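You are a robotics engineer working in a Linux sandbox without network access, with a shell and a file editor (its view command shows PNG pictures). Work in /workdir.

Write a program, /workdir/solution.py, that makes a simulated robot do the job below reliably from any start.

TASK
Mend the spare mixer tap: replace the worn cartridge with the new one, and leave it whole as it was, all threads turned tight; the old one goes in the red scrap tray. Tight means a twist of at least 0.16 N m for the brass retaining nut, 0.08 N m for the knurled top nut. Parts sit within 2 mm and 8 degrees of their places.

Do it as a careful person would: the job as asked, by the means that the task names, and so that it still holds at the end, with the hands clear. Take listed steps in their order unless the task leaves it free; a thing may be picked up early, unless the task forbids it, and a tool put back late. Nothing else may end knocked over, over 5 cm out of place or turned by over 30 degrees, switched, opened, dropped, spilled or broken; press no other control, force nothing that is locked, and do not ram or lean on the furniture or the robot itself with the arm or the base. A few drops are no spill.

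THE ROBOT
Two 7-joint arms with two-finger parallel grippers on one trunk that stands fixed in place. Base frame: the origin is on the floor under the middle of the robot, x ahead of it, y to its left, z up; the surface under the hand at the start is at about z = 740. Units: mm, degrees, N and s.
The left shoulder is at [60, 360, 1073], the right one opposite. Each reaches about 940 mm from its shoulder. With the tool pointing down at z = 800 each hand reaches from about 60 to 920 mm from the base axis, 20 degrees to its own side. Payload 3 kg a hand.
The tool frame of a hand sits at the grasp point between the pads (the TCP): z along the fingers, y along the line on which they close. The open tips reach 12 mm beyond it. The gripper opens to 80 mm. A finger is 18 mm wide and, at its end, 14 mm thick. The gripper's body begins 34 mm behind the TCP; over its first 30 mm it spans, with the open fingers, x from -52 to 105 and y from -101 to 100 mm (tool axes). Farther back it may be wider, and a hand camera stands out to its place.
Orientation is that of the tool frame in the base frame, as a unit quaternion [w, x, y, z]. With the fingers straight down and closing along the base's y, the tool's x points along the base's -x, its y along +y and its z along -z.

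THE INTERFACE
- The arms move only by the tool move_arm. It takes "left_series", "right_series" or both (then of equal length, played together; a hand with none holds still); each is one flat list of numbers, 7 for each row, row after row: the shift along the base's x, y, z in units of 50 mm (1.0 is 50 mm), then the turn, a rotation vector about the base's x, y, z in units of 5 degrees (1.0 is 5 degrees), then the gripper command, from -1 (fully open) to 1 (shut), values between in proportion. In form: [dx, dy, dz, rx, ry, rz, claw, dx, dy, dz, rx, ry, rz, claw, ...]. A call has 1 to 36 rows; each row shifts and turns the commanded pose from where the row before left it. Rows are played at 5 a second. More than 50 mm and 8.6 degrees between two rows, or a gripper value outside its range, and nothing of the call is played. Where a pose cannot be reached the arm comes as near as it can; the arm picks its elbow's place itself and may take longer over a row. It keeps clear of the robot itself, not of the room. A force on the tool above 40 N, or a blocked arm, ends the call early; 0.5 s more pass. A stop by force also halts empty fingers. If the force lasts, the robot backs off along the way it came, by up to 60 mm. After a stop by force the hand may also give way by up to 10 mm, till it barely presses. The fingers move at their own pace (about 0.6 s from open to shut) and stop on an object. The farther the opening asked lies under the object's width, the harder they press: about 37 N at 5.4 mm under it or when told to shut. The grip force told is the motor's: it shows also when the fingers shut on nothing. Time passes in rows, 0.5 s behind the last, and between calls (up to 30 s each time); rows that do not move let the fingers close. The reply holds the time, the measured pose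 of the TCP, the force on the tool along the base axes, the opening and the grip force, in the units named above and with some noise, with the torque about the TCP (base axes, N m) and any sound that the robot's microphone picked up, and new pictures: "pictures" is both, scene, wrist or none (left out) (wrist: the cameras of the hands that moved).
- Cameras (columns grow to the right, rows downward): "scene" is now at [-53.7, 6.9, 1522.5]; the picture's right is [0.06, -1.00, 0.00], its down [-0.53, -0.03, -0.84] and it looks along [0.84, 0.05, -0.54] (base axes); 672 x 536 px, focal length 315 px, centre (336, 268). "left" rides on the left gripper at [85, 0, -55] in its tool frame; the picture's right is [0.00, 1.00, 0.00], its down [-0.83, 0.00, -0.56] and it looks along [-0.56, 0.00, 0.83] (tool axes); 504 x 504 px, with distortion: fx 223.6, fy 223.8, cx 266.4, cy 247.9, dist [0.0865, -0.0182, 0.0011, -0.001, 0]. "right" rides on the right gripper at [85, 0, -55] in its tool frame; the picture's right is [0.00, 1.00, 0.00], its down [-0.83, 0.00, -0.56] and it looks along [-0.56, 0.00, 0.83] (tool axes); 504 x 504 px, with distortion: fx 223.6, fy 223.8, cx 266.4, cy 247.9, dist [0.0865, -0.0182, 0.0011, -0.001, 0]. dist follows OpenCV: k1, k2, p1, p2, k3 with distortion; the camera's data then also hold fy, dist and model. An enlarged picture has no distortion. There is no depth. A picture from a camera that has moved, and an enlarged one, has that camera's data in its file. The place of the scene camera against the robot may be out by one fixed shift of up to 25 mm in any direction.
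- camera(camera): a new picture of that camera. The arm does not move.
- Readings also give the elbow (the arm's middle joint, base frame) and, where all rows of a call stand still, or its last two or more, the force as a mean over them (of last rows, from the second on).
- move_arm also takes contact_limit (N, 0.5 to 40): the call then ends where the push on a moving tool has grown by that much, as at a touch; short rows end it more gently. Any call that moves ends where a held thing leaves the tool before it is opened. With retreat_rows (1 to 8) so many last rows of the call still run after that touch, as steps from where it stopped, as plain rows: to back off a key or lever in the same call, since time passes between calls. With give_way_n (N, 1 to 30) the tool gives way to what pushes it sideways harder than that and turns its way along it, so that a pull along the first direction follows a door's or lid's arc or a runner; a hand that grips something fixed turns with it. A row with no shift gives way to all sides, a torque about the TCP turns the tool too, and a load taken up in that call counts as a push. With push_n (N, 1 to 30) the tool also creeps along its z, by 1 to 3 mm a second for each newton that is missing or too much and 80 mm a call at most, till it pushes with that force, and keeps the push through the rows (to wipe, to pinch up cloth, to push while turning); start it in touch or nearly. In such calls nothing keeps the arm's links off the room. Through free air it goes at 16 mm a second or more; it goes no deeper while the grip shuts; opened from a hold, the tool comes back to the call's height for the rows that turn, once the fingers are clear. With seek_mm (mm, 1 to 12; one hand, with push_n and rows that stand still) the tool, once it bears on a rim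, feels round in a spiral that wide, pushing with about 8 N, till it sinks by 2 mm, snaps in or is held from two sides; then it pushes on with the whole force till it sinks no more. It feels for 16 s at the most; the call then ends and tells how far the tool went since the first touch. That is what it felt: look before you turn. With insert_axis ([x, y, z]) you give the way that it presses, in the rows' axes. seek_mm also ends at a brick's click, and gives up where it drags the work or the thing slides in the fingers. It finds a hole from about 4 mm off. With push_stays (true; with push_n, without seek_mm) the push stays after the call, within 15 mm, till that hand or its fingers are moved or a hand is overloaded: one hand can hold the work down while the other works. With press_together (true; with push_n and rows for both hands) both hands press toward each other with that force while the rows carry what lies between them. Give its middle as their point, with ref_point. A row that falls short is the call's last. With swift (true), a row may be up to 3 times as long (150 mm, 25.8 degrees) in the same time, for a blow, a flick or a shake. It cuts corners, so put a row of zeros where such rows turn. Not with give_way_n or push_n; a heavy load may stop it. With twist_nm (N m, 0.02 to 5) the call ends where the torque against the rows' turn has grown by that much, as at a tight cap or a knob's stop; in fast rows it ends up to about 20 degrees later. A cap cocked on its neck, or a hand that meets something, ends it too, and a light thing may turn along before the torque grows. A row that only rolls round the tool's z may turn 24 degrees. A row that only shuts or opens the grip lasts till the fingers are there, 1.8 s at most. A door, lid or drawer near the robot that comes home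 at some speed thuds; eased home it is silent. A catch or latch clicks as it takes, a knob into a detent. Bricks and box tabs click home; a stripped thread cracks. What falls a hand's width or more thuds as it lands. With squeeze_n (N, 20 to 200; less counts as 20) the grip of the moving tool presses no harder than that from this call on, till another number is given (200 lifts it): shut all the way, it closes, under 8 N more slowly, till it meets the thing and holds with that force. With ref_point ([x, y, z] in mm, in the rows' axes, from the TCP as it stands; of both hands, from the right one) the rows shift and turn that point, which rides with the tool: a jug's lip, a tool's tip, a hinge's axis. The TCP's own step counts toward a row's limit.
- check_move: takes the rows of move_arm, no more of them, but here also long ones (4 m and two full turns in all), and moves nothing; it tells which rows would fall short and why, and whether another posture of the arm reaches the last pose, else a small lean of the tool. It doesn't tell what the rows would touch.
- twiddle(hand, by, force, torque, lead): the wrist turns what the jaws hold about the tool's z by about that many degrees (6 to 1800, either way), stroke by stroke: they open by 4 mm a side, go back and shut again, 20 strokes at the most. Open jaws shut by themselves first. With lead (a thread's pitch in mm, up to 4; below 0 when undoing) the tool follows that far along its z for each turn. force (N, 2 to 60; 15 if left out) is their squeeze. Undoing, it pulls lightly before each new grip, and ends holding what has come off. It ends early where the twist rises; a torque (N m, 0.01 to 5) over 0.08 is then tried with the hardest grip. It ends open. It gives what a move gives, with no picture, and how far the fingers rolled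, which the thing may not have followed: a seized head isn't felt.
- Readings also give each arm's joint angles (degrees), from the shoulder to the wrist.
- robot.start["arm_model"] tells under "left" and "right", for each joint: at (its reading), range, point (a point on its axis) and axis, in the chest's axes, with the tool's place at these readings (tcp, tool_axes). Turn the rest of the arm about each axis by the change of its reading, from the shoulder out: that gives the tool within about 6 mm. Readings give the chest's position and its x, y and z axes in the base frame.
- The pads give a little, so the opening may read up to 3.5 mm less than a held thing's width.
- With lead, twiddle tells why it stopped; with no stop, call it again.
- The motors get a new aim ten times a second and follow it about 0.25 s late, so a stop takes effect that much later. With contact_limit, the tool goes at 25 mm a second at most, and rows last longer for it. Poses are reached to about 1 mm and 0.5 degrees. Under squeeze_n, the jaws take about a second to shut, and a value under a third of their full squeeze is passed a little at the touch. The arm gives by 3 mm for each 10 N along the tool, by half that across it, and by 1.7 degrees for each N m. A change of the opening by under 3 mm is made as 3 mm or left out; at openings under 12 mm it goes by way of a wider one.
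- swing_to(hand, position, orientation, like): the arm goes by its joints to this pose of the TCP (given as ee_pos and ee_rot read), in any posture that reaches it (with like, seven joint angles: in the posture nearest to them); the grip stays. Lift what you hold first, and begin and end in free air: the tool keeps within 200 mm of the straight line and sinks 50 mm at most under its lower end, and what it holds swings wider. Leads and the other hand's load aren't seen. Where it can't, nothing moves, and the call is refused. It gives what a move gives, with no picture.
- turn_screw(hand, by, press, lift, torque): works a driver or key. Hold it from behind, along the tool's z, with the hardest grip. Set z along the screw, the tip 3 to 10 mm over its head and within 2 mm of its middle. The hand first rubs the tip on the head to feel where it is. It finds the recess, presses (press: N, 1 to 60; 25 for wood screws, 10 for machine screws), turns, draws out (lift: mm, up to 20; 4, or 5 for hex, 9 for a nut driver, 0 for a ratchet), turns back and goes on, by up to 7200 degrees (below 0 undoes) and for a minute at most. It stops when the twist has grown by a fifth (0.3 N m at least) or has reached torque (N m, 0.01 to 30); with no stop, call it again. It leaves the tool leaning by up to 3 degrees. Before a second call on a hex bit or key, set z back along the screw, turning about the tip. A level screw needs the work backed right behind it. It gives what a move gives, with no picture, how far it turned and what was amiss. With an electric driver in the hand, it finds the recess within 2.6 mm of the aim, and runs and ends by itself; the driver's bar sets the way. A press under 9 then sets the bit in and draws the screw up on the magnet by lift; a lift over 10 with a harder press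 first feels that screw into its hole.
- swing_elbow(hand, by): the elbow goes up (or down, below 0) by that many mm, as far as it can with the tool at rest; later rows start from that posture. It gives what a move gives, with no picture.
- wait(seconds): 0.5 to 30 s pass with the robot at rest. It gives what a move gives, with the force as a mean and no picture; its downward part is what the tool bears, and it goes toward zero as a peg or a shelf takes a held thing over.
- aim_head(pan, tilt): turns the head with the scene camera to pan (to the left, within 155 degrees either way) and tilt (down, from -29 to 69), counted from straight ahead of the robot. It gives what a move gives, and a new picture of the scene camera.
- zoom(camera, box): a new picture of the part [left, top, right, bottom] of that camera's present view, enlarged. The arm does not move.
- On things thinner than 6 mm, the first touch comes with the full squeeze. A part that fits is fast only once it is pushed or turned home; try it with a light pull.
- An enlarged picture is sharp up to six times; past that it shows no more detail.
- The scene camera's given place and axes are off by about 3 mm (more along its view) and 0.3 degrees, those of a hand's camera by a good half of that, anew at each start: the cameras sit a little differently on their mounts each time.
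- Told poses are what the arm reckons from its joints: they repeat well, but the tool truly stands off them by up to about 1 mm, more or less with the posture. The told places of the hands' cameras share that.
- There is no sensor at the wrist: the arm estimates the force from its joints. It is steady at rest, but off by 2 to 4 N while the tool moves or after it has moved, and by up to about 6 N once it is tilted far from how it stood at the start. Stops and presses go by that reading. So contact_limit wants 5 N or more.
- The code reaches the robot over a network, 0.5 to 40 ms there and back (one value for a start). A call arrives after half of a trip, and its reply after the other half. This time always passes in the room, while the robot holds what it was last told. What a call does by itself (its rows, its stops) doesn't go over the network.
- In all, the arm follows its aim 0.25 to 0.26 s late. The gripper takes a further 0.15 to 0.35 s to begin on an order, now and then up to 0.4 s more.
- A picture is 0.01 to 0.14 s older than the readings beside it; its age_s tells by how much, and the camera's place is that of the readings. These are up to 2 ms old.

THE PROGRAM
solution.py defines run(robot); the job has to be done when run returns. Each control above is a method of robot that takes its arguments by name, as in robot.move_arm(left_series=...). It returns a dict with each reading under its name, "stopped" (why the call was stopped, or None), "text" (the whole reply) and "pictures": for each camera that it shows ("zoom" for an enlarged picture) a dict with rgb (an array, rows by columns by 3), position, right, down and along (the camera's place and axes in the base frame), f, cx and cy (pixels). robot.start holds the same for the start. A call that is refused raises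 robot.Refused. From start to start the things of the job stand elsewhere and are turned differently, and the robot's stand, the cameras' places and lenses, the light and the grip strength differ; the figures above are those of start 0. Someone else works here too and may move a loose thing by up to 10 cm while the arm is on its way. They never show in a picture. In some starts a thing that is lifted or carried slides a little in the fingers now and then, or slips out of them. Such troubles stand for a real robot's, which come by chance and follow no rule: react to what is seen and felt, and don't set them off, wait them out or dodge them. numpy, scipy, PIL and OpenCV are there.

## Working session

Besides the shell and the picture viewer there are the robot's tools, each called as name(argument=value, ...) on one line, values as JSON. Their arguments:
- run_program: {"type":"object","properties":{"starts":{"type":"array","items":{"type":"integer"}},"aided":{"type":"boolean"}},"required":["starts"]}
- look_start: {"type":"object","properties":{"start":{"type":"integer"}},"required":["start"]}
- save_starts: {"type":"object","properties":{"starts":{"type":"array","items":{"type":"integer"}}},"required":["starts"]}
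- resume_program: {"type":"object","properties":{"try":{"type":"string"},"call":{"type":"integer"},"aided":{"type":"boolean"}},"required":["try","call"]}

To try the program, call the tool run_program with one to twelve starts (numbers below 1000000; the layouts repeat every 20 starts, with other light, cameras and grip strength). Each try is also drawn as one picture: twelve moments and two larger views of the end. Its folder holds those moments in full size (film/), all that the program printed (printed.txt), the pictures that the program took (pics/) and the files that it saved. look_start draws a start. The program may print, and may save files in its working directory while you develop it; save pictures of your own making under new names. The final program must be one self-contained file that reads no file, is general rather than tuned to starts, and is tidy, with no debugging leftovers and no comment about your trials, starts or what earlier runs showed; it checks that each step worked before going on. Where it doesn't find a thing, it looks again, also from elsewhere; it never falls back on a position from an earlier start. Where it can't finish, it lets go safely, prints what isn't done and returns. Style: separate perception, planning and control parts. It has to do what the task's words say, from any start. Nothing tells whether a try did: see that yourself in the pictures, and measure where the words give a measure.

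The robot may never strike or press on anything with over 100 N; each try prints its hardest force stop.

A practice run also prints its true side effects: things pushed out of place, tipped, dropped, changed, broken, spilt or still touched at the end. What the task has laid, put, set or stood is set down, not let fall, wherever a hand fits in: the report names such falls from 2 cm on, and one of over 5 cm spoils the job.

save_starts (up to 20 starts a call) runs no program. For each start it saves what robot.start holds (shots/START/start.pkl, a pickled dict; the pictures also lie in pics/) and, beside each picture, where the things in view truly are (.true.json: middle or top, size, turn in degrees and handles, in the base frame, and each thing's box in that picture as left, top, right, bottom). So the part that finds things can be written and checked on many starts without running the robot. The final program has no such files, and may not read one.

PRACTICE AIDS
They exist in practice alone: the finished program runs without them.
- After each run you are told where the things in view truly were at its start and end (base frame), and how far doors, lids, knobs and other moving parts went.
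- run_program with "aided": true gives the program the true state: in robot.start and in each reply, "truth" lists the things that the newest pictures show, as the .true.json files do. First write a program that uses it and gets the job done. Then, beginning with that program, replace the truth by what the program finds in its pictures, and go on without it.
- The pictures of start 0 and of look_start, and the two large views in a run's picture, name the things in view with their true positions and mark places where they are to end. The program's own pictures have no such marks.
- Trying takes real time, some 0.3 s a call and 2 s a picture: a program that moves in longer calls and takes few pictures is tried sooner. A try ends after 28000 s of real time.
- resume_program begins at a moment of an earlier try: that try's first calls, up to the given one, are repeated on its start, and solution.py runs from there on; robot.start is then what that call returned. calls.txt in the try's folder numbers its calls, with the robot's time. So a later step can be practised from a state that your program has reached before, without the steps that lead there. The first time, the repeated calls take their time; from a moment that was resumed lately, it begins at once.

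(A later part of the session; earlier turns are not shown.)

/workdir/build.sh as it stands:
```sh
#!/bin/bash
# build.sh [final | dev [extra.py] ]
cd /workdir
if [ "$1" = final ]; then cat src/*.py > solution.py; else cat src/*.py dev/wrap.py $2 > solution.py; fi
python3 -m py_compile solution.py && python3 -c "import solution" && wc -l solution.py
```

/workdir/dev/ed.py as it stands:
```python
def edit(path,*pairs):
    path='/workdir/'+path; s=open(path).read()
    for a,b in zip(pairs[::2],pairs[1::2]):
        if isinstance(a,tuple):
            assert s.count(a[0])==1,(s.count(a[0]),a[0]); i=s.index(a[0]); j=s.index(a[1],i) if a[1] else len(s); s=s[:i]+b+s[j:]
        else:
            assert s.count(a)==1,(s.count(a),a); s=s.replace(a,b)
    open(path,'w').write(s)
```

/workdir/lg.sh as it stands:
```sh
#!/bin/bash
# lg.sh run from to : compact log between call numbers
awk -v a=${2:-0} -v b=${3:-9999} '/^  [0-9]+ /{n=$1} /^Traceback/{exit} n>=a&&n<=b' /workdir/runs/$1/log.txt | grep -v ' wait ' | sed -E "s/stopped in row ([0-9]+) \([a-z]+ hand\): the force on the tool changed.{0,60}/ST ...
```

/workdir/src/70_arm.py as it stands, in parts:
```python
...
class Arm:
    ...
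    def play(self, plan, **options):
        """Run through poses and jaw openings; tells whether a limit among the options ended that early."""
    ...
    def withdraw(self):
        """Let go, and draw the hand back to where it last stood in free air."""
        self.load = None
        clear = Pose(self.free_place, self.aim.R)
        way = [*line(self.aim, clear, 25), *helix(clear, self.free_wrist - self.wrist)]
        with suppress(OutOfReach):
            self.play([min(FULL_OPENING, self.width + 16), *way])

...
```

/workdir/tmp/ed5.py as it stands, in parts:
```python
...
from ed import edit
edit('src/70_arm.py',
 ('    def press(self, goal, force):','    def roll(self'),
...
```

```bash
cd /workdir && python3 - <<'EOF'
import sys; sys.path.insert(0,'dev')
from ed import edit
edit('src/70_arm.py',
'''        """Let go, and draw the hand back to where it last stood in free air."""
        self.load = None
''',
'''        """Let go, and draw the hand back to where it last stood in free air.
        The jaws pause when they are just ajar, since a light part can cling to a pad for a moment."""
        if self.load:
            self.load = None
            self.play([self.width + 3.2] * 6)
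''')
EOF
sed -n '272,318p' runs/056_start54/log.txt | grep -v ' wait ' | cut -c1-230; grep -n '40 N\|overload\|above' runs/056_start14/log.txt | cut -c1-300
```

```text
  240 move r n1 {'squeeze_n': 200} t 374.0 [530.6  -5.7 764.4] yaw -6.0 tilt 0.2 q7 62.2 F [-1.4, -0.1, 1.9] Tz -0.07 w 37.5 g 29.0 
  241 move r n13 {'contact_limit': 15} t 377.1 [531.   -5.6 786.8] yaw -6.0 tilt 0.4 q7 61.1 F [-1.0, 0.2, -1.0] Tz -0.1 w 37.5 g 29.1 
  242 move r n13  t 380.2 [730.7 -12.7 947.9] yaw -6.4 tilt 0.2 q7 42.7 F [-1.4, -0.3, 0.6] Tz -0.13 w 37.5 g 29.2 
    #244 measure_stand<find_tap score 0.81 [730.56 -13.24 744.65] yaw -6.7 tilt 0.0 (1 guesses 0.1s)
    #245 held_pose<check_load score 0.89 [730.41 -13.16 928.85] yaw -6.6 tilt 0.2 (1 guesses 0.0s)
   = held brass nut [ 0.29 -0.03 19.25] [-0.23  0.13 -0.21]
  246 move r n1  t 382.5 [731.5 -13.3 948.5] yaw -6.4 tilt 0.2 q7 42.7 F [-1.7, 0.8, -0.1] Tz -0.05 w 37.5 g 28.6 
  248 move r n17 {'contact_limit': 12} t 387.4 [731.2 -13.2 899. ] yaw -6.4 tilt 0.1 q7 43.2 F [-1.5, -0.3, 0.1] Tz 0.0 w 37.5 g 29.1 
  249 move r n1 {'contact_limit': 20} t 388.1 [731.2 -13.4 896.9] yaw -6.4 tilt 0.1 q7 43.2 F [-2.3, -0.8, 0.3] Tz -0.02 w 37.5 g 28.8 
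  250 move r n1 {'contact_limit': 20} t 388.8 [730.6 -13.3 895.1] yaw -6.4 tilt 0.2 q7 43.3 F [-2.5, 0.1, 1.8] Tz 0.05 w 37.5 g 29.0 
  251 move r n1 {'contact_limit': 20} t 389.5 [730.6 -13.3 895.1] yaw -6.4 tilt 0.1 q7 43.3 F [-2.4, -0.3, 5.9] Tz 0.05 w 37.5 g 28.6 
  252 move r n1 {'contact_limit': 20} t 390.2 [730.6 -13.3 895.1] yaw -6.4 tilt 0.1 q7 43.2 F [-3.0, -0.6, 7.6] Tz 0.05 w 37.5 g 29.3 
  253 move r n1 {'contact_limit': 20} t 390.9 [730.6 -13.3 895.1] yaw -6.4 tilt 0.1 q7 43.3 F [1.4, 2.2, 9.1] Tz 0.05 w 37.5 g 29.4 
  254 move r n30 {'contact_limit': 20} t 397.4 [730.4 -13.4 895.2] yaw -6.8 tilt 0.5 q7 44.0 F [-3.5, -1.2, 4.9] Tz -0.11 w 37.5 g 28.5 
  255 move r n1 {'contact_limit': 20} t 398.1 [730.4 -13.4 895.2] yaw -6.7 tilt 0.5 q7 44.0 F [-4.8, -1.9, 8.0] Tz -0.1 w 37.5 g 29.1 
  256 move r n30 {'contact_limit': 20} t 404.6 [730.3 -13.3 895.3] yaw -6.7 tilt 0.3 q7 43.7 F [-2.8, -1.7, 5.7] Tz -0.11 w 37.5 g 28.5 
  257 move r n1 {'contact_limit': 20} t 405.4 [730.3 -13.3 895.3] yaw -6.7 tilt 0.3 q7 43.7 F [-3.8, -2.5, 9.1] Tz -0.11 w 37.5 g 28.5 
  258 move r n2 {'contact_limit': 40} t 406.3 [730.4 -13.3 895.4] yaw -6.7 tilt 0.2 q7 43.7 F [-3.8, -1.0, 0.3] Tz -0.11 w 37.5 g 28.4 
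   = put [-0.4   0.08  8.63]
! install brass nut the brass nut does not go on
> free_hands 
  259 move l n1  t 407.4 [ 418.9  419.7 1089.7] yaw -0.2 tilt 0.4 q7 -0.9 F [-1.0, 0.1, -0.4] Tz 0.04 w 56.6 g 0.1 
  260 move r n18 {'contact_limit': 10} t 411.5 [731.5 -13.3 949.4] yaw -6.7 tilt 0.3 q7 42.7 F [-0.9, -0.8, -0.1] Tz -0.04 w 37.5 g 28.4 
    #262 held_pose<check_load score 0.93 [731.71 -13.37 926.01] yaw -7.9 tilt 0.1 (1 guesses 0.0s)
   = held brass nut [-0.16 -0.04 23.39] [-0.23 -0.04 -1.25]
> install brass nut
  263 move r n1  t 413.2 [731.5 -13.4 949.4] yaw -6.7 tilt 0.3 q7 42.7 F [-0.9, -0.7, 0.0] Tz -0.04 w 37.5 g 28.4 
    #265 measure_stand<find_tap score 0.81 [731.19 -13.52 744.16] yaw -6.0 tilt 0.0 (1 guesses 0.1s)
    #266 held_pose<check_load score 0.94 [731.68 -13.37 926.03] yaw -7.9 tilt 0.1 (1 guesses 0.0s)
   = held brass nut [-0.14 -0.05 23.37] [-0.23 -0.02 -1.24]
  267 move r n1  t 415.2 [730.2 -13.  948.7] yaw -5.2 tilt 0.3 q7 41.4 F [-1.4, -0.1, 0.2] Tz -0.06 w 37.5 g 28.6 
  269 move r n16 {'contact_limit': 12} t 419.9 [730.9 -13.  903. ] yaw -5.2 tilt 0.3 q7 42.6 F [-0.7, -0.7, 1.1] Tz 0.09 w 37.5 g 28.5 
  270 move r n1 {'contact_limit': 20} t 420.6 [730.2 -13.1 900.4] yaw -5.2 tilt 0.3 q7 42.7 F [-1.4, -0.9, 0.4] Tz -0.02 w 37.5 g 28.4 
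  271 move r n1 {'contact_limit': 20} t 421.3 [730.1 -13.2 897.4] yaw -5.2 tilt 0.3 q7 42.7 F [-0.5, -1.3, 0.1] Tz -0.02 w 37.5 g 28.5 
  272 move r n1 {'contact_limit': 20} t 422.0 [730.4 -13.4 895.3] yaw -5.2 tilt 0.3 q7 42.8 F [0.4, -0.3, 0.9] Tz 0.13 w 37.5 g 28.3 
  273 move r n1 {'contact_limit': 20} t 422.7 [730.4 -13.4 895.3] yaw -5.2 tilt 0.2 q7 42.7 F [-2.5, -1.9, 7.0] Tz 0.13 w 37.2 g 28.4 
  274 move r n1 {'contact_limit': 20} t 423.4 [730.4 -13.4 895.3] yaw -5.2 tilt 0.3 q7 42.8 F [0.2, -1.2, 7.8] Tz 0.14 w 37.2 g 28.6 
  275 move r n2 {'contact_limit': 40} t 424.3 [730.4 -13.4 895.3] yaw -5.2 tilt 0.2 q7 42.7 F [-0.5, -0.5, 1.9] Tz 0.12 w 37.2 g 28.9 
   = put [-0.18 -0.01  4.5 ]
  276 move r n11 {'squeeze_n': 200} t 428.7 [730.7 -13.1 891.3] yaw 175.0 tilt 0.1 q7 -128.2 F [-1.3, -0.7, 0.6] Tz -0.07 w 37.5 g 28.8 
  277 move r n11 {'twist_nm': 0.5} t 431.4 [730.8 -13.3 890.6] yaw -60.5 tilt 0.3 q7 93.9 F [-1.9, 0.7, 1.9] Tz -0.12 w 37.5 g 28.7 
  278 move r n14 {'squeeze_n': 200} t 436.2 [730.9 -13.4 890.8] yaw 179.7 tilt 0.1 q7 -133.1 F [-2.0, -0.3, 0.9] Tz -0.07 w 37.5 g 29.0 
254:  226 move r n1 {'contact_limit': 20} t 360.8 [730.  -13.9 876. ] yaw -3.6 tilt 0.0 q7 38.3 F [-2.4, 1.0, -1.0] Tz -0.09 w 24.8 g 35.3 ['stopped in row 1 (right hand): the force on the tool passed its limit at 40 N (the readings are from after the']
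```

```bash
cd /workdir && for d in runs/0[345]*; do case $d in *052_*|*057_*|*058_*|*059_*|*054_*) continue;; esac; [ -f $d/printed.txt ] || continue; grep -q 'The tap is mended\|Not done' $d/printed.txt || continue; echo "$(basename $d) $(grep -c 'def _drop\|_HOOK *= *[a-z_]' $d/solution.py) $(grep Setback $d/printed.txt | sed 's/Setback: the //' | uniq | head -3 | tr '\n' ';')"; done | cut -c1-170
```

```text
031_start0 0 lever slipped out of the fingers;fingers shut to 18.0 mm, which is not the lever;fingers shut to 17.7 mm, which is not the lever;
031_start2 0 lever slipped out of the fingers;
032_start21 0 top nut does not go on;
032_start23 0 
032_start26 0 worn cartridge slipped out of the fingers;new cartridge does not go on;lever does not go on;
032_start27 0 top nut does not go on;
032_start28 0 
032_start4 0 
032_start40 0 new cartridge slipped out of the fingers;
032_start42 0 
032_start5 0 
032_start9 0 lever slipped out of the fingers;
036_start41 1 top nut slipped out of the fingers;lever slipped out of the fingers;worn cartridge slipped out of the fingers;
036_start43 1 dome cover slipped out of the fingers;brass nut slipped out of the fingers;right arm fell short of its goal;
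036_start44 1 dome cover slipped out of the fingers;worn cartridge slipped out of the fingers;Setback: there is no room for a hand at the worn cartridge;
036_start45 1 top nut slipped out of the fingers;lever slipped out of the fingers;left arm was stopped in row 5 (left hand): the force on the tool passed its limit at 40 
036_start46 1 worn cartridge slipped out of the fingers;Setback: there is no room for a hand at the worn cartridge;right arm fell short of its goal;
036_start47 1 dome cover slipped out of the fingers;left arm was stopped in row 6 (left hand): the force on the tool passed its limit at 42 N (the readings are from after
036_start48 1 lever slipped out of the fingers;dome cover slipped out of the fingers;brass nut slipped out of the fingers;
036_start49 1 top nut slipped out of the fingers;dome cover slipped out of the fingers;worn cartridge slipped out of the fingers;
036_start60 1 top nut slipped out of the fingers;lever slipped out of the fingers;worn cartridge slipped out of the fingers;
036_start62 1 lever slipped out of the fingers;dome cover slipped out of the fingers;brass nut slipped out of the fingers;
049_start0 0 
049_start2 0 scrap tray is not to be seen;
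049_start20 0 lever slipped out of the fingers;
049_start22 0 scrap tray is not to be seen;
049_start24 0 
049_start25 0 
049_start29 0 
049_start4 0 
049_start47 0 left arm was stopped in row 1 (left hand): the force on the tool passed its limit at 40 N (the readings are from after the stop); the commanded pose is now 
049_start6 0 dome cover is not where it was;
049_start63 0 
049_start8 0 scrap tray is not to be seen;Setback: row 1 steps farther than a row can; nothing moved;left arm was stopped in row 2 (left hand): the force on the tool pass
050_start0 0 brass nut has shifted in the fingers;brass nut slipped out of the fingers;
050_start22 0 
050_start47 0 
050_start62 0 
050_start8 0 lever does not go on;
050_start81 0 brass nut is not where it was;
050_start83 0 
050_start84 0 
050_start85 0 
050_start86 0 
050_start87 0 
050_start89 0 
051_start22 0 
051_start4 0 
051_start8 0 
051_start86 0 
051_start89 0 lever slipped out of the fingers;brass nut has shifted in the fingers;
053_start10 0 lever slipped out of the fingers;
053_start11 0 lever slipped out of the fingers;
053_start12 0 
053_start13 0 
053_start14 0 right arm fell short of its goal;
053_start15 0 
053_start16 0 
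053_start17 0 brass nut has shifted in the fingers;
053_start18 0 
053_start19 0 
056_start14 0 
056_start34 0 dome cover is not where it was;
056_start54 0 brass nut does not go on;dome cover is not where it was;fingers met something on the way to the dome cover;
```

```bash
cd /workdir && ./build.sh dev
```

```text
1977 solution.py
```

run_program(starts=[26,40,74,94,30,31,32,33,35,36,37,38], aided=true)

```text
start 26: the program ran to its end; ended at 587 s after 354 calls; force stops 0; side effects: none; picture: runs/060_start26/film.png
truly, at the start (base frame, mm): spare mixer tap middle [741.0, 75.0, 804.0], turned -90.0 degrees; new cartridge middle [754.0, 346.0, 786.0], turned -84.0 degrees; tap lever middle [720.0, 75.0, 897.0], turned -90.0 degrees; dome cover middle [753.0, 75.0, 877.0], turned -90.0 degrees; knurled top nut middle [753.0, 75.0, 908.0], turned -90.0 degrees; red scrap tray top [778.0, -212.0, 744.0], turned -95.0 degrees; spares tray middle [754.0, 346.0, 749.0], turned -84.0 degrees
truly, at the end (base frame, mm): spare mixer tap middle [742.0, 75.0, 804.0], turned -90.0 degrees; new cartridge middle [753.0, 75.0, 867.0], turned -87.0 degrees; tap lever middle [721.0, 75.0, 897.0], turned -90.0 degrees; dome cover middle [753.0, 75.0, 877.0], turned -90.0 degrees; knurled top nut middle [753.0, 75.0, 908.0], turned -89.0 degrees; worn cartridge middle [784.0, -190.0, 784.0], turned -124.0 degrees; red scrap tray top [778.0, -212.0, 744.0], turned -95.0 degrees
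The tap is mended, and the worn cartridge is in the scrap tray.

start 40: the program ran to its end; ended at 978 s after 443 calls; force stops 0; side effects: none; picture: runs/060_start40/film.png
truly, at the start (base frame, mm): spare mixer tap middle [813.0, 119.0, 796.0], turned -93.0 degrees; new cartridge middle [839.0, 378.0, 778.0], turned -93.0 degrees; tap lever middle [792.0, 120.0, 889.0], turned -93.0 degrees; dome cover middle [824.0, 118.0, 869.0], turned -93.0 degrees; knurled top nut middle [824.0, 118.0, 899.0], turned -93.0 degrees; red scrap tray top [823.0, -185.0, 736.0], turned -68.0 degrees
truly, at the end (base frame, mm): spare mixer tap middle [813.0, 119.0, 796.0], turned -94.0 degrees; new cartridge middle [824.0, 119.0, 859.0], turned -90.0 degrees; tap lever middle [792.0, 120.0, 889.0], turned -92.0 degrees; dome cover middle [824.0, 119.0, 869.0], turned -104.0 degrees; knurled top nut middle [824.0, 119.0, 899.0], turned -89.0 degrees; worn cartridge middle [788.0, -157.0, 777.0], turned -93.0 degrees; red scrap tray top [823.0, -185.0, 736.0], turned -68.0 degrees
Setback: the lever slipped out of the fingers
Setback: the left arm was stopped in row 10 (left hand): the held thing left the tool; the commanded pose is now the measured one
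The tap is mended, and the worn cartridge is in the scrap tray.

start 74: the program ran to its end; ended at 580 s after 355 calls; force stops 0; side effects: none; picture: runs/060_start74/film.png
truly, at the start (base frame, mm): spare mixer tap middle [720.0, -12.0, 814.0], turned -96.0 degrees; new cartridge middle [765.0, 277.0, 796.0], turned -106.0 degrees; tap lever middle [699.0, -9.0, 907.0], turned -96.0 degrees; dome cover middle [731.0, -13.0, 887.0], turned -96.0 degrees; knurled top nut middle [731.0, -13.0, 917.0], turned -96.0 degrees; red scrap tray top [700.0, -305.0, 754.0], turned -86.0 degrees; spares tray middle [765.0, 277.0, 759.0], turned -106.0 degrees
truly, at the end (base frame, mm): spare mixer tap middle [720.0, -11.0, 814.0], turned -96.0 degrees; new cartridge middle [731.0, -12.0, 877.0], turned -93.0 degrees; tap lever middle [699.0, -10.0, 907.0], turned -95.0 degrees; dome cover middle [731.0, -13.0, 887.0], turned -97.0 degrees; knurled top nut middle [731.0, -13.0, 917.0], turned -99.0 degrees; worn cartridge middle [696.0, -287.0, 794.0], turned -136.0 degrees; red scrap tray top [700.0, -305.0, 754.0], turned -86.0 degrees; scrap tray middle [700.0, -305.0, 762.0], turned -86.0 degrees
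The tap is mended, and the worn cartridge is in the scrap tray.

start 94: the program ran to its end; ended at 928 s after 435 calls; force stops 0; side effects: none; picture: runs/060_start94/film.png
truly, at the start (base frame, mm): spare mixer tap middle [720.0, -12.0, 795.0], turned -96.0 degrees; new cartridge middle [765.0, 277.0, 777.0], turned -106.0 degrees; tap lever middle [699.0, -9.0, 888.0], turned -96.0 degrees; dome cover middle [731.0, -13.0, 868.0], turned -96.0 degrees; knurled top nut middle [731.0, -13.0, 898.0], turned -96.0 degrees; red scrap tray top [700.0, -306.0, 735.0], turned -86.0 degrees; scrap tray middle [700.0, -306.0, 743.0], turned -86.0 degrees; spares tray middle [765.0, 277.0, 740.0], turned -106.0 degrees
truly, at the end (base frame, mm): spare mixer tap middle [720.0, -12.0, 795.0], turned -96.0 degrees; new cartridge middle [731.0, -13.0, 858.0], turned -93.0 degrees; tap lever middle [698.0, -10.0, 888.0], turned -95.0 degrees; dome cover middle [731.0, -13.0, 868.0], turned -96.0 degrees; knurled top nut middle [731.0, -13.0, 898.0], turned -94.0 degrees; worn cartridge middle [694.0, -290.0, 775.0], turned -135.0 degrees; red scrap tray top [700.0, -306.0, 735.0], turned -86.0 degrees
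Setback: the lever slipped out of the fingers
The tap is mended, and the worn cartridge is in the scrap tray.

start 30: the program ran to its end; ended at 907 s after 529 calls; force stops 0; side effects: none; picture: runs/060_start30/film.png
truly, at the start (base frame, mm): spare mixer tap middle [799.0, 100.0, 804.0], turned -92.0 degrees; new cartridge middle [830.0, 364.0, 786.0], turned -89.0 degrees; tap lever middle [778.0, 101.0, 897.0], turned -92.0 degrees; dome cover middle [811.0, 99.0, 877.0], turned -92.0 degrees; knurled top nut middle [811.0, 99.0, 908.0], turned -92.0 degrees; red scrap tray top [830.0, -199.0, 744.0], turned -84.0 degrees
truly, at the end (base frame, mm): spare mixer tap middle [800.0, 100.0, 804.0], turned -92.0 degrees; new cartridge middle [811.0, 99.0, 867.0], turned -89.0 degrees; tap lever middle [778.0, 99.0, 897.0], turned -90.0 degrees; dome cover middle [811.0, 99.0, 877.0], turned -92.0 degrees; knurled top nut middle [811.0, 99.0, 908.0], turned -76.0 degrees; worn cartridge middle [810.0, -238.0, 785.0], turned -93.0 degrees; red scrap tray top [830.0, -199.0, 744.0], turned -84.0 degrees
Setback: the lever slipped out of the fingers
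Setback: the lever slipped out of the fingers
Setback: the lever slipped out of the fingers
The tap is mended, and the worn cartridge is in the scrap tray.

start 31: the program ran to its end; ended at 593 s after 351 calls; force stops 0; side effects: none; picture: runs/060_start31/film.png
truly, at the start (base frame, mm): spare mixer tap middle [743.0, 168.0, 804.0], turned -91.0 degrees; new cartridge middle [760.0, 427.0, 786.0], turned -94.0 degrees; tap lever middle [722.0, 169.0, 897.0], turned -91.0 degrees; dome cover middle [755.0, 168.0, 877.0], turned -91.0 degrees; knurled top nut middle [755.0, 168.0, 908.0], turned -91.0 degrees; red scrap tray top [739.0, -130.0, 744.0], turned -90.0 degrees; scrap tray middle [739.0, -130.0, 753.0], turned -90.0 degrees; spares tray middle [760.0, 427.0, 749.0], turned -94.0 degrees
truly, at the end (base frame, mm): spare mixer tap middle [743.0, 169.0, 804.0], turned -91.0 degrees; new cartridge middle [755.0, 169.0, 867.0], turned -88.0 degrees; tap lever middle [722.0, 168.0, 897.0], turned -90.0 degrees; dome cover middle [755.0, 168.0, 877.0], turned -91.0 degrees; knurled top nut middle [755.0, 168.0, 908.0], turned -106.0 degrees; worn cartridge middle [710.0, -92.0, 785.0], turned -91.0 degrees; red scrap tray top [739.0, -130.0, 744.0], turned -90.0 degrees
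The tap is mended, and the worn cartridge is in the scrap tray.

start 32: the program ran to its end; ended at 591 s after 350 calls; force stops 0; side effects: none; picture: runs/060_start32/film.png
truly, at the start (base frame, mm): spare mixer tap middle [682.0, 153.0, 809.0], turned -91.0 degrees; new cartridge middle [693.0, 429.0, 791.0], turned -87.0 degrees; tap lever middle [661.0, 153.0, 903.0], turned -91.0 degrees; dome cover middle [694.0, 153.0, 882.0], turned -91.0 degrees; knurled top nut middle [694.0, 153.0, 913.0], turned -91.0 degrees; red scrap tray top [715.0, -147.0, 749.0], turned -91.0 degrees; scrap tray middle [715.0, -147.0, 758.0], turned -91.0 degrees; spares tray middle [693.0, 429.0, 754.0], turned -87.0 degrees
truly, at the end (base frame, mm): spare mixer tap middle [683.0, 153.0, 809.0], turned -91.0 degrees; new cartridge middle [694.0, 154.0, 872.0], turned -89.0 degrees; tap lever middle [661.0, 154.0, 903.0], turned -91.0 degrees; dome cover middle [694.0, 153.0, 882.0], turned -91.0 degrees; knurled top nut middle [694.0, 153.0, 913.0], turned -90.0 degrees; worn cartridge middle [693.0, -109.0, 790.0], turned -91.0 degrees; red scrap tray top [715.0, -147.0, 749.0], turned -91.0 degrees; spares tray middle [693.0, 430.0, 754.0], turned -87.0 degrees
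The tap is mended, and the worn cartridge is in the scrap tray.

start 33: the program ran to its end; ended at 577 s after 350 calls; force stops 0; side effects: none; picture: runs/060_start33/film.png
truly, at the start (base frame, mm): spare mixer tap middle [771.0, 137.0, 813.0], turned -89.0 degrees; new cartridge middle [785.0, 394.0, 795.0], turned -91.0 degrees; tap lever middle [750.0, 136.0, 906.0], turned -89.0 degrees; dome cover middle [782.0, 137.0, 886.0], turned -89.0 degrees; knurled top nut middle [782.0, 137.0, 916.0], turned -89.0 degrees; red scrap tray top [811.0, -157.0, 753.0], turned -87.0 degrees; scrap tray middle [811.0, -157.0, 761.0], turned -87.0 degrees; spares tray middle [785.0, 394.0, 758.0], turned -91.0 degrees
truly, at the end (base frame, mm): spare mixer tap middle [771.0, 137.0, 813.0], turned -89.0 degrees; new cartridge middle [782.0, 137.0, 876.0], turned -85.0 degrees; tap lever middle [749.0, 135.0, 906.0], turned -87.0 degrees; dome cover middle [782.0, 137.0, 886.0], turned -88.0 degrees; knurled top nut middle [782.0, 137.0, 916.0], turned -92.0 degrees; worn cartridge middle [806.0, -130.0, 793.0], turned -123.0 degrees; red scrap tray top [811.0, -157.0, 753.0], turned -87.0 degrees
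The tap is mended, and the worn cartridge is in the scrap tray.

start 35: the program ran to its end; ended at 952 s after 435 calls; force stops 0; side effects: none; picture: runs/060_start35/film.png
truly, at the start (base frame, mm): spare mixer tap middle [784.0, 58.0, 808.0], turned -91.0 degrees; new cartridge middle [804.0, 322.0, 790.0], turned -91.0 degrees; tap lever middle [763.0, 59.0, 901.0], turned -91.0 degrees; dome cover middle [795.0, 58.0, 881.0], turned -91.0 degrees; knurled top nut middle [795.0, 58.0, 912.0], turned -91.0 degrees; red scrap tray top [769.0, -251.0, 748.0], turned -76.0 degrees; scrap tray middle [769.0, -251.0, 757.0], turned -76.0 degrees
truly, at the end (base frame, mm): spare mixer tap middle [784.0, 58.0, 808.0], turned -92.0 degrees; new cartridge middle [795.0, 58.0, 871.0], turned -88.0 degrees; tap lever middle [763.0, 58.0, 901.0], turned -90.0 degrees; dome cover middle [795.0, 58.0, 881.0], turned -79.0 degrees; knurled top nut middle [795.0, 58.0, 912.0], turned -79.0 degrees; worn cartridge middle [738.0, -220.0, 765.0], turned -98.0 degrees; red scrap tray top [766.0, -252.0, 748.0], turned -75.0 degrees
Setback: the worn cartridge slipped out of the fingers
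The tap is mended, and the worn cartridge is in the scrap tray.

start 36: the program ran to its end; ended at 569 s after 350 calls; force stops 0; side effects: none; picture: runs/060_start36/film.png
truly, at the start (base frame, mm): spare mixer tap middle [735.0, 154.0, 801.0], turned -85.0 degrees; new cartridge middle [712.0, 403.0, 783.0], turned -85.0 degrees; tap lever middle [714.0, 152.0, 894.0], turned -85.0 degrees; dome cover middle [746.0, 155.0, 874.0], turned -85.0 degrees; knurled top nut middle [746.0, 155.0, 904.0], turned -85.0 degrees; red scrap tray top [815.0, -105.0, 741.0], turned -86.0 degrees; spares tray middle [712.0, 403.0, 746.0], turned -85.0 degrees
truly, at the end (base frame, mm): spare mixer tap middle [735.0, 154.0, 801.0], turned -85.0 degrees; new cartridge middle [746.0, 156.0, 864.0], turned -81.0 degrees; tap lever middle [714.0, 152.0, 894.0], turned -84.0 degrees; dome cover middle [746.0, 156.0, 874.0], turned -85.0 degrees; knurled top nut middle [746.0, 156.0, 904.0], turned -81.0 degrees; worn cartridge middle [809.0, -77.0, 781.0], turned -121.0 degrees; red scrap tray top [815.0, -105.0, 741.0], turned -86.0 degrees
The tap is mended, and the worn cartridge is in the scrap tray.

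start 37: the program ran to its end; ended at 582 s after 350 calls; force stops 0; side effects: none; picture: runs/060_start37/film.png
truly, at the start (base frame, mm): spare mixer tap middle [673.0, 114.0, 800.0], turned -87.0 degrees; new cartridge middle [665.0, 396.0, 782.0], turned -86.0 degrees; tap lever middle [651.0, 113.0, 893.0], turned -87.0 degrees; dome cover middle [684.0, 114.0, 873.0], turned -87.0 degrees; knurled top nut middle [684.0, 114.0, 903.0], turned -87.0 degrees; red scrap tray top [682.0, -201.0, 740.0], turned -83.0 degrees; scrap tray middle [682.0, -201.0, 748.0], turned -83.0 degrees
truly, at the end (base frame, mm): spare mixer tap middle [673.0, 114.0, 800.0], turned -87.0 degrees; new cartridge middle [684.0, 115.0, 863.0], turned -84.0 degrees; tap lever middle [651.0, 112.0, 893.0], turned -86.0 degrees; dome cover middle [684.0, 114.0, 873.0], turned -88.0 degrees; knurled top nut middle [684.0, 114.0, 903.0], turned -72.0 degrees; worn cartridge middle [654.0, -165.0, 781.0], turned -87.0 degrees; red scrap tray top [682.0, -201.0, 740.0], turned -83.0 degrees; spares tray middle [665.0, 396.0, 745.0], turned -86.0 degrees
The tap is mended, and the worn cartridge is in the scrap tray.

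start 38: the program ran to its end; ended at 589 s after 350 calls; force stops 0; side effects: none; picture: runs/060_start38/film.png
truly, at the start (base frame, mm): spare mixer tap middle [750.0, 169.0, 801.0], turned -91.0 degrees; new cartridge middle [773.0, 438.0, 783.0], turned -93.0 degrees; tap lever middle [729.0, 169.0, 894.0], turned -91.0 degrees; dome cover middle [762.0, 168.0, 874.0], turned -91.0 degrees; knurled top nut middle [762.0, 168.0, 905.0], turned -91.0 degrees; red scrap tray top [775.0, -125.0, 741.0], turned -93.0 degrees; scrap tray middle [775.0, -125.0, 750.0], turned -93.0 degrees
truly, at the end (base frame, mm): spare mixer tap middle [751.0, 169.0, 801.0], turned -91.0 degrees; new cartridge middle [761.0, 169.0, 864.0], turned -89.0 degrees; tap lever middle [729.0, 169.0, 894.0], turned -91.0 degrees; dome cover middle [762.0, 168.0, 874.0], turned -91.0 degrees; knurled top nut middle [762.0, 168.0, 905.0], turned -91.0 degrees; worn cartridge middle [751.0, -85.0, 782.0], turned -122.0 degrees; red scrap tray top [775.0, -125.0, 741.0], turned -93.0 degrees
The tap is mended, and the worn cartridge is in the scrap tray.
```

```bash
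cd /workdir && for r in 060_start30 060_start40 060_start94 060_start35; do echo == $r; grep -v ' wait \|^    #' runs/$r/log.txt | grep -B7 '^!' | cut -c1-250; done
```

```text
== 060_start30
  289 move l n8  t 453.8 [604.4 -11.3 785.9] yaw -3.2 tilt 0.3 q7 33.0 F [-1.4, -0.7, 0.5] Tz -0.04 w 66.9 g 0.0 
   = grip left [604.77 -11.91 753.53] yaw -2.3 tilt 0.0 spin, lean [ 0. -0.] open 61.5
  293 move l n2  t 456.8 [605.  -11.  773.8] yaw -2.2 tilt 0.2 q7 33.8 F [-2.7, -0.9, 0.9] Tz -0.05 w 61.8 g 0.1 
  295 move l n6 {'contact_limit': 10} t 459.5 [604.5 -11.8 753. ] yaw -2.2 tilt 0.2 q7 34.0 F [-2.2, -1.4, 2.1] Tz -0.01 w 61.8 g 0.1 
  296 move l n1 {'squeeze_n': 200} t 461.3 [604.6 -11.8 753.1] yaw -2.2 tilt 0.2 q7 33.9 F [-2.1, -1.5, 2.2] Tz 0.0 w 41.4 g 36.9 
  297 move l n13 {'contact_limit': 15} t 464.4 [605.3 -12.1 775.7] yaw -2.2 tilt 0.2 q7 33.9 F [-2.6, -0.8, -2.5] Tz -0.04 w 41.4 g 37.2 
  298 move l n14  t 465.8 [605.1 -12.3 874.9] yaw -2.2 tilt 0.4 q7 34.0 F [-2.1, -1.7, -1.0] Tz 0.05 w 0.0 g 26.5 ['stopped in row 4 (left hand): the held thing left the tool; the commanded pose is now the measured one']
! find_tap  the lever slipped out of the fingers
--
   = grip left [594.53 -21.98 753.31] yaw 6.0 tilt 0.0 spin, lean [0. 0.] open 61.5
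  326 move l n2  t 501.9 [594.6 -22.5 773.4] yaw 6.0 tilt 0.1 q7 47.5 F [-1.8, 0.0, 1.3] Tz 0.01 w 61.4 g 0.0 
  328 move l n6 {'contact_limit': 10} t 504.6 [594.9 -22.3 753.1] yaw 6.0 tilt 0.0 q7 47.6 F [-1.5, -1.7, 1.6] Tz 0.07 w 61.4 g 0.0 
  329 move l n1 {'squeeze_n': 200} t 506.3 [595.  -22.3 753.2] yaw 6.0 tilt 0.0 q7 47.6 F [-1.5, -1.9, 1.6] Tz 0.06 w 41.4 g 36.9 
  330 move l n13 {'contact_limit': 15} t 509.4 [594.9 -22.7 776. ] yaw 6.0 tilt 0.0 q7 47.4 F [-2.9, -1.3, -1.3] Tz 0.02 w 41.4 g 36.9 
  331 move l n15  t 511.1 [594.7 -22.6 927.7] yaw 6.0 tilt 0.2 q7 45.5 F [-2.6, -2.1, -1.1] Tz 0.07 w 14.5 g 0.1 ['heard: thud', 'stopped in row 6 (left hand): the held thing left the tool; the commanded pose is now the measured one']
  332 move l n1  t 511.8 [594.7 -22.6 927.9] yaw 6.0 tilt 0.3 q7 45.5 F [-2.5, -2.3, -0.8] Tz 0.05 w 0.0 g 29.1 
! find_tap  the lever slipped out of the fingers
--
  359 move r n2  t 545.1 [627.6  -8.9 775.6] yaw 62.5 tilt 4.1 q7 -17.3 F [1.3, 0.1, 0.0] Tz -0.11 w 61.8 g 0.1 
  361 move r n6 {'contact_limit': 10} t 547.8 [629.1  -8.6 754.4] yaw 63.1 tilt 3.9 q7 -17.7 F [0.9, -1.6, 4.1] Tz 0.0 w 61.8 g 0.0 
  362 move r n1 {'squeeze_n': 200} t 549.5 [629.3  -8.8 753.9] yaw 62.8 tilt 3.8 q7 -17.6 F [-0.3, 0.3, 5.1] Tz -0.16 w 41.4 g 36.9 
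  363 move r n13 {'contact_limit': 15} t 552.6 [628.6  -8.7 774.6] yaw 62.9 tilt 3.8 q7 -18.0 F [1.3, -0.9, -1.9] Tz -0.22 w 41.4 g 37.4 
> hand_over right
  364 move r n31  t 558.2 [468.5 -12.  991.9] yaw -71.6 tilt 65.9 q7 44.3 F [0.8, -1.3, -0.9] Tz -0.08 w 18.7 g 0.1 ['heard: thud', 'stopped in row 27 (right hand): the held thing left the tool; the commanded pose is now the measured one']
  365 move r n1  t 558.9 [468.6 -11.9 992. ] yaw -71.6 tilt 65.9 q7 44.3 F [1.0, -0.9, -0.6] Tz 0.0 w 0.0 g 27.3 
! hand_over right the lever slipped out of the fingers
== 060_start40
  60 move l n2  t 105.9 [821.2 117.4 912.5] yaw -2.8 tilt 4.4 q7 15.7 F [-0.7, -0.3, -0.3] Tz -0.02 w 61.6 g 0.0 
  62 move l n6 {'contact_limit': 10} t 108.7 [822.8 118.  892. ] yaw -2.8 tilt 4.6 q7 15.8 F [-2.0, -1.4, 1.2] Tz 0.02 w 61.6 g 0.1 
  63 move l n1 {'squeeze_n': 200} t 110.3 [822.9 118.  891.7] yaw -3.1 tilt 4.6 q7 15.3 F [-2.5, -1.2, 1.1] Tz 0.0 w 41.4 g 35.2 
  64 move l n19 {'contact_limit': 21} t 114.6 [823.6 118.3 934.5] yaw -3.1 tilt 4.6 q7 15.2 F [-2.3, -0.7, -2.5] Tz -0.12 w 41.4 g 34.9 
> set_down left 
  66 move l n14  t 119.9 [616.7   9.6 881.5] yaw -3.3 tilt 0.3 q7 30.7 F [-0.1, -0.3, 0.1] Tz -0.08 w 23.6 g 0.1 ['heard: thud', 'stopped in row 10 (left hand): the held thing left the tool; the commanded pose is now the measured one']
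  67 move l n1  t 120.6 [616.7   9.6 881.6] yaw -3.3 tilt 0.3 q7 30.7 F [-0.4, -0.3, 0.9] Tz -0.08 w 0.0 g 26.6 
! set_down left  the lever slipped out of the fingers
--
   = grip left [838.83 376.2  792.97] yaw -3.9 tilt 0.0 spin, lean [0. 0.] open 44.8
  233 move l n12  t 630.8 [837.7 376.4 852.2] yaw -4.4 tilt 0.4 q7 -9.5 F [-1.0, -1.0, 0.5] Tz -0.08 w 65.9 g 0.1 
   = grip left [839.54 376.99 791.89] yaw -2.8 tilt 0.0 spin, lean [0. 0.] open 44.8
  237 move l n2  t 633.4 [839.1 376.8 839.2] yaw -2.9 tilt 0.3 q7 -8.3 F [-1.4, -0.6, 0.7] Tz -0.15 w 44.8 g 0.0 
  239 move l n12 {'contact_limit': 10} t 637.3 [838.9 377.2 791.8] yaw -2.9 tilt 0.3 q7 -8.3 F [-1.5, -1.3, 0.7] Tz -0.13 w 44.8 g 0.1 
  240 move l n1 {'squeeze_n': 200} t 638.9 [838.9 377.1 791.8] yaw -2.9 tilt 0.3 q7 -8.3 F [-1.5, -1.3, 0.7] Tz -0.16 w 24.9 g 35.0 
  241 move l n13 {'contact_limit': 15} t 641.1 [838.9 377.1 805.7] yaw -2.9 tilt 0.3 q7 -8.3 F [-1.3, -1.4, -0.5] Tz -0.16 w 8.4 g 34.8 ['stopped in row 10 (left hand): the held thing left the tool; the commanded pose is now the measured one']
! pick_up new cartridge  the left arm was stopped in row 10 (left hand): the held thing left the tool; the commanded pose is now the measured one
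== 060_start94
  61 move l n2  t 102.0 [728.1 -12.9 911.5] yaw -5.7 tilt 5.1 q7 26.6 F [0.7, -0.1, 1.8] Tz -0.14 w 61.6 g 0.1 
  63 move l n6 {'contact_limit': 10} t 104.7 [730.2 -12.7 891.1] yaw -5.7 tilt 5.1 q7 26.6 F [0.3, -1.1, 1.3] Tz 0.02 w 61.6 g 0.1 
  64 move l n1 {'squeeze_n': 200} t 106.4 [730.2 -13.  891.1] yaw -5.7 tilt 5.1 q7 26.6 F [0.4, -1.1, 1.4] Tz 0.02 w 41.4 g 29.2 
  65 move l n19 {'contact_limit': 21} t 110.7 [730.4 -12.6 934.6] yaw -5.7 tilt 5.1 q7 26.3 F [0.3, 0.5, -1.8] Tz -0.08 w 41.4 g 28.7 
> set_down left 
  67 move l n14  t 115.8 [ 518.7 -110.7  858.4] yaw -6.1 tilt 0.3 q7 43.6 F [0.7, 0.4, 0.7] Tz 0.13 w 2.0 g 0.1 ['heard: thud', 'stopped in row 11 (left hand): the held thing left the tool; the commanded pose is now the measured one']
  68 move l n1  t 116.6 [ 518.7 -110.2  857.9] yaw -6.1 tilt 0.2 q7 43.6 F [0.7, 0.1, 0.6] Tz 0.09 w 0.0 g 22.4 
! set_down left  the lever slipped out of the fingers
== 060_start35
   = seat worn cartridge [-0.24  0.03 86.54] yaw 0.1 tilt 0.0 tap [795.46  57.97 743.21] yaw -1.8 tilt 0.0
  123 move l n2  t 233.1 [794.8  58.  930.9] yaw -1.5 tilt 0.4 q7 21.2 F [0.0, 0.1, -0.2] Tz -0.1 w 44.5 g 0.0 
  125 move l n12 {'contact_limit': 10} t 237.1 [795.1  58.1 884.8] yaw -1.4 tilt 0.3 q7 21.3 F [-0.4, -1.1, 1.3] Tz -0.11 w 44.5 g 0.0 
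  126 move l n1 {'squeeze_n': 200} t 238.7 [795.   58.6 884.5] yaw -1.8 tilt 0.2 q7 20.7 F [0.3, -1.4, 2.1] Tz -0.19 w 24.8 g 37.4 
  127 move l n23 {'contact_limit': 21} t 243.9 [795.4  58.2 946.9] yaw -1.8 tilt 0.2 q7 20.7 F [-0.2, -0.3, 0.0] Tz 0.01 w 24.8 g 38.2 
> find_tray left
  128 move l n10  t 246.1 [ 673.  -127.1  946.4] yaw -0.2 tilt 0.3 q7 39.1 F [0.0, -0.2, -0.7] Tz -0.13 w 0.0 g 28.4 ['heard: thud', 'stopped in row 8 (left hand): the held thing left the tool; the commanded pose is now the measured one']
! find_tray left the worn cartridge slipped out of the fingers
```

```bash
cd /workdir && W=210 ./lg.sh 060_start35 128 262 | grep -v '^ #' | grep -v '^ [0-9]* [lr] n[0-9]* t' | head -80; python3 - <<'EOF'
import pickle
T=pickle.load(open(f'/workdir/runs/060_start35/tape.pkl','rb')); last=None
for i,(n,k,r) in enumerate(T[1:],1):
    for t in r.get('truth') or []:
        if 'worn' in t['name'] and i>126 and (t['centre'],t['tilt'])!=last: last=(t['centre'],t['tilt']); print(i,t['centre'],t.get('tilt'),end='; ')
EOF
```

```text
! find_tray left the worn cartridge slipped out of the fingers
> free_hands 
> hunt worn cartridge
 = examined [756.78 -82.79 758.21] 0.52 [753.36 -83.72 760.48] yaw 8.6 tilt 88.8 89
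 = examined [515.36 -29.44 758.21] 0.0 [515.4 -59.96 751.41] yaw -174.5 tilt 62.1 118
 = examined [687.85 703.68 758.21] 0.0 [743.49 677.91 710.37] yaw -66.4 tilt 43.2 43
 = examined [784.23 716.44 758.21] 0.29 [774.97 699.48 826.73] yaw -140.1 tilt 0.0 180
 = examined [673. -127.1 778.21] 0.15 [703.8 -110.36 841.7 ] yaw -172.7 tilt 26.3 154
 = examined [592.05 -56.86 778.21] 0.17 [565.64 -32.59 848.71] yaw 150.7 tilt 23.1 157
 = examined [794.02 12.99 778.21] 0.07 [789.52 16.34 768.44] yaw -46.8 tilt 78.1 102
 = examined [750.48 59.41 778.21] 0.25 [782.36 70.24 826. ] yaw 176.0 tilt 0.0 180
 = examined [595.86 79.02 778.21] 0.0 [587.55 84.6 778.92] yaw 104.7 tilt 17.0 163
> scrap worn cartridge
> pick_up worn cartridge 
 = grip right [801.72 -76.44 765.54] yaw 8.6 tilt 1.3 spin, lean [-0. 90.] open 44.8
 = grip right [801.57 -75.76 766.19] yaw 8.8 tilt 1.3 spin, lean [-0. 90.] open 44.8
 209 r n9 cl: 10 t 591.3 [801.9 -76.8 765.8] yaw 8.7 tilt 1.6 q7 11.8 F [-1.9, 0.8, 3.1] Tz 0.1 w 44.9 g 0.0 
 210 r n1 squeeze_n: 200 t 593.0 [802. -76.8 765.9] yaw 8.7 tilt 1.6 q7 11.8 F [-1.8, 0.9, 3.1] Tz 0.1 w 24.8 g 38.2 
 211 r n13 cl: 15 t 596.1 [802. -76.6 788. ] yaw 8.7 tilt 1.6 q7 11.8 F [-0.3, 1.5, -2.1] Tz 0.08 w 24.8 g 37.8 
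> find_tray right
> set_down right 
 = held worn cartridge [49.03 0.61 4.57] [6.11 89.16 6.14]
 222 r n5 cl: 10 t 605.4 [746.1 -222. 772.3] yaw -1.7 tilt 0.7 q7 10.3 F [-0.2, 1.2, -1.3] Tz 0.05 w 24.8 g 37.3 
 223 r n21 cl: 7 t 607.2 [746.6 -221.9 769.6] yaw -1.7 tilt 0.7 q7 10.3 F [-1.0, -0.4, 2.0] Tz 0.09 w 24.8 g 38.3 [STOPF 6
> find_tray right
> install new cartridge
> pick_up new cartridge 
 = grip left [803.93 321.98 804.03] yaw -2.0 tilt 0.0 spin, lean [0. 0.] open 44.8
 = grip left [804.1 321.62 804.32] yaw -1.4 tilt 0.0 spin, lean [-0. 0.] open 44.8
 239 l n12 cl: 10 t 628.2 [803.7 320.4 803.7] yaw -1.4 tilt 0.2 q7 -5.4 F [-1.0, 2.5, 2.1] Tz 0.02 w 44.5 g 0.1 
 240 l n1 squeeze_n: 200 t 629.9 [803.7 320.5 803.6] yaw -1.4 tilt 0.2 q7 -5.4 F [-1.4, 1.8, 1.6] Tz 0.03 w 24.8 g 37.9 
 241 l n13 cl: 15 t 633.0 [804. 321.2 825.4] yaw -1.4 tilt 0.1 q7 -6.1 F [-0.5, 0.9, -0.2] Tz -0.04 w 24.8 g 38.5 
 = held new cartridge [-0.66 0.21 55.28] [0.2 -0.87 3.63]
 248 l n10 cl: 12 t 642.0 [794.5 57.2 916.1] yaw -5.5 tilt 0.2 q7 13.8 F [-2.0, 1.0, 2.3] Tz 0.16 w 24.8 g 37.9 
 249 l n1 cl: 20 t 642.7 [794.8 57. 913.5] yaw -5.5 tilt 0.1 q7 13.8 F [-2.4, 0.4, 2.6] Tz 0.08 w 24.8 g 37.8 
 250 l n1 cl: 20 t 643.5 [794.8 57. 911.1] yaw -5.5 tilt 0.1 q7 13.7 F [-1.5, 0.2, 1.3] Tz 0.14 w 24.8 g 37.7 
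 251 l n1 cl: 20 t 644.2 [794.8 57.1 910.5] yaw -5.5 tilt 0.1 q7 13.7 F [-2.4, 0.5, 4.2] Tz 0.08 w 24.8 g 37.4 
 252 l n1 cl: 20 t 645.0 [794.4 57.1 909.8] yaw -5.4 tilt 0.4 q7 13.7 F [-0.9, 0.6, 7.2] Tz 0.11 w 24.8 g 37.9 
 253 l n1 cl: 20 t 645.7 [794.3 57.3 907.5] yaw -5.4 tilt 0.4 q7 13.7 F [-1.2, 1.4, 7.7] Tz 0.09 w 24.8 g 37.8 
 254 l n1 cl: 20 t 646.5 [793.9 57.4 905.3] yaw -5.4 tilt 0.4 q7 13.7 F [0.6, 0.7, 8.8] Tz 0.05 w 24.8 g 37.8 
 255 l n1 cl: 20 t 647.2 [794.2 57.4 903.4] yaw -5.4 tilt 0.5 q7 13.6 F [-0.9, 0.3, 8.5] Tz 0.02 w 24.8 g 37.8 
 256 l n1 cl: 20 t 648.0 [794.2 57.3 901.8] yaw -5.4 tilt 0.5 q7 13.6 F [-0.7, -0.6, 9.1] Tz 0.03 w 24.8 g 38.2 
 257 l n1 cl: 20 t 648.7 [794. 57.3 899.1] yaw -5.4 tilt 0.5 q7 13.6 F [-1.1, 0.0, 10.7] Tz 0.1 w 24.8 g 38.0 
 258 l n1 cl: 20 t 649.5 [794.3 57.3 896.9] yaw -5.4 tilt 0.5 q7 13.6 F [0.0, 0.9, 10.9] Tz 0.13 w 24.8 g 38.3 
 259 l n1 cl: 20 t 650.2 [794.3 57.1 894.3] yaw -5.4 tilt 0.5 q7 13.6 F [-1.2, 1.5, 10.6] Tz 0.11 w 24.8 g 38.1 
 260 l n1 cl: 20 t 651.0 [794.1 57.5 891. ] yaw -5.4 tilt 0.5 q7 13.6 F [-0.6, 1.0, 11.9] Tz 0.12 w 24.8 g 38.3 
 261 l n1 cl: 20 t 651.7 [794. 57.5 888.5] yaw -5.4 tilt 0.5 q7 13.6 F [-0.1, 0.3, 11.1] Tz 0.11 w 24.8 g 37.4 
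 262 l n1 cl: 20 t 652.5 [794.1 57.4 886.5] yaw -5.4 tilt 0.5 q7 13.6 F [-0.2, 1.0, 9.7] Tz 0.14 w 24.8 g 38.1 
127 [796.0, 58.0, 934.0] 0; 128 [797.0, -76.0, 762.0] 93; 129 [794.0, -76.0, 762.0] 90; 210 [794.0, -77.0, 762.0] 90; 211 [794.0, -78.0, 784.0] 90; 212 [711.0, -254.0, 943.0] 91; 217 [739.0, -221.0, 792.0] 91; 218 [739.0, -222.0, 792.0] 91; 222 [738.0, -221.0, 768.0] 93; 223 [738.0, -221.0, 766.0] 93; 224 [738.0, -220.0, 765.0] 90; 
```

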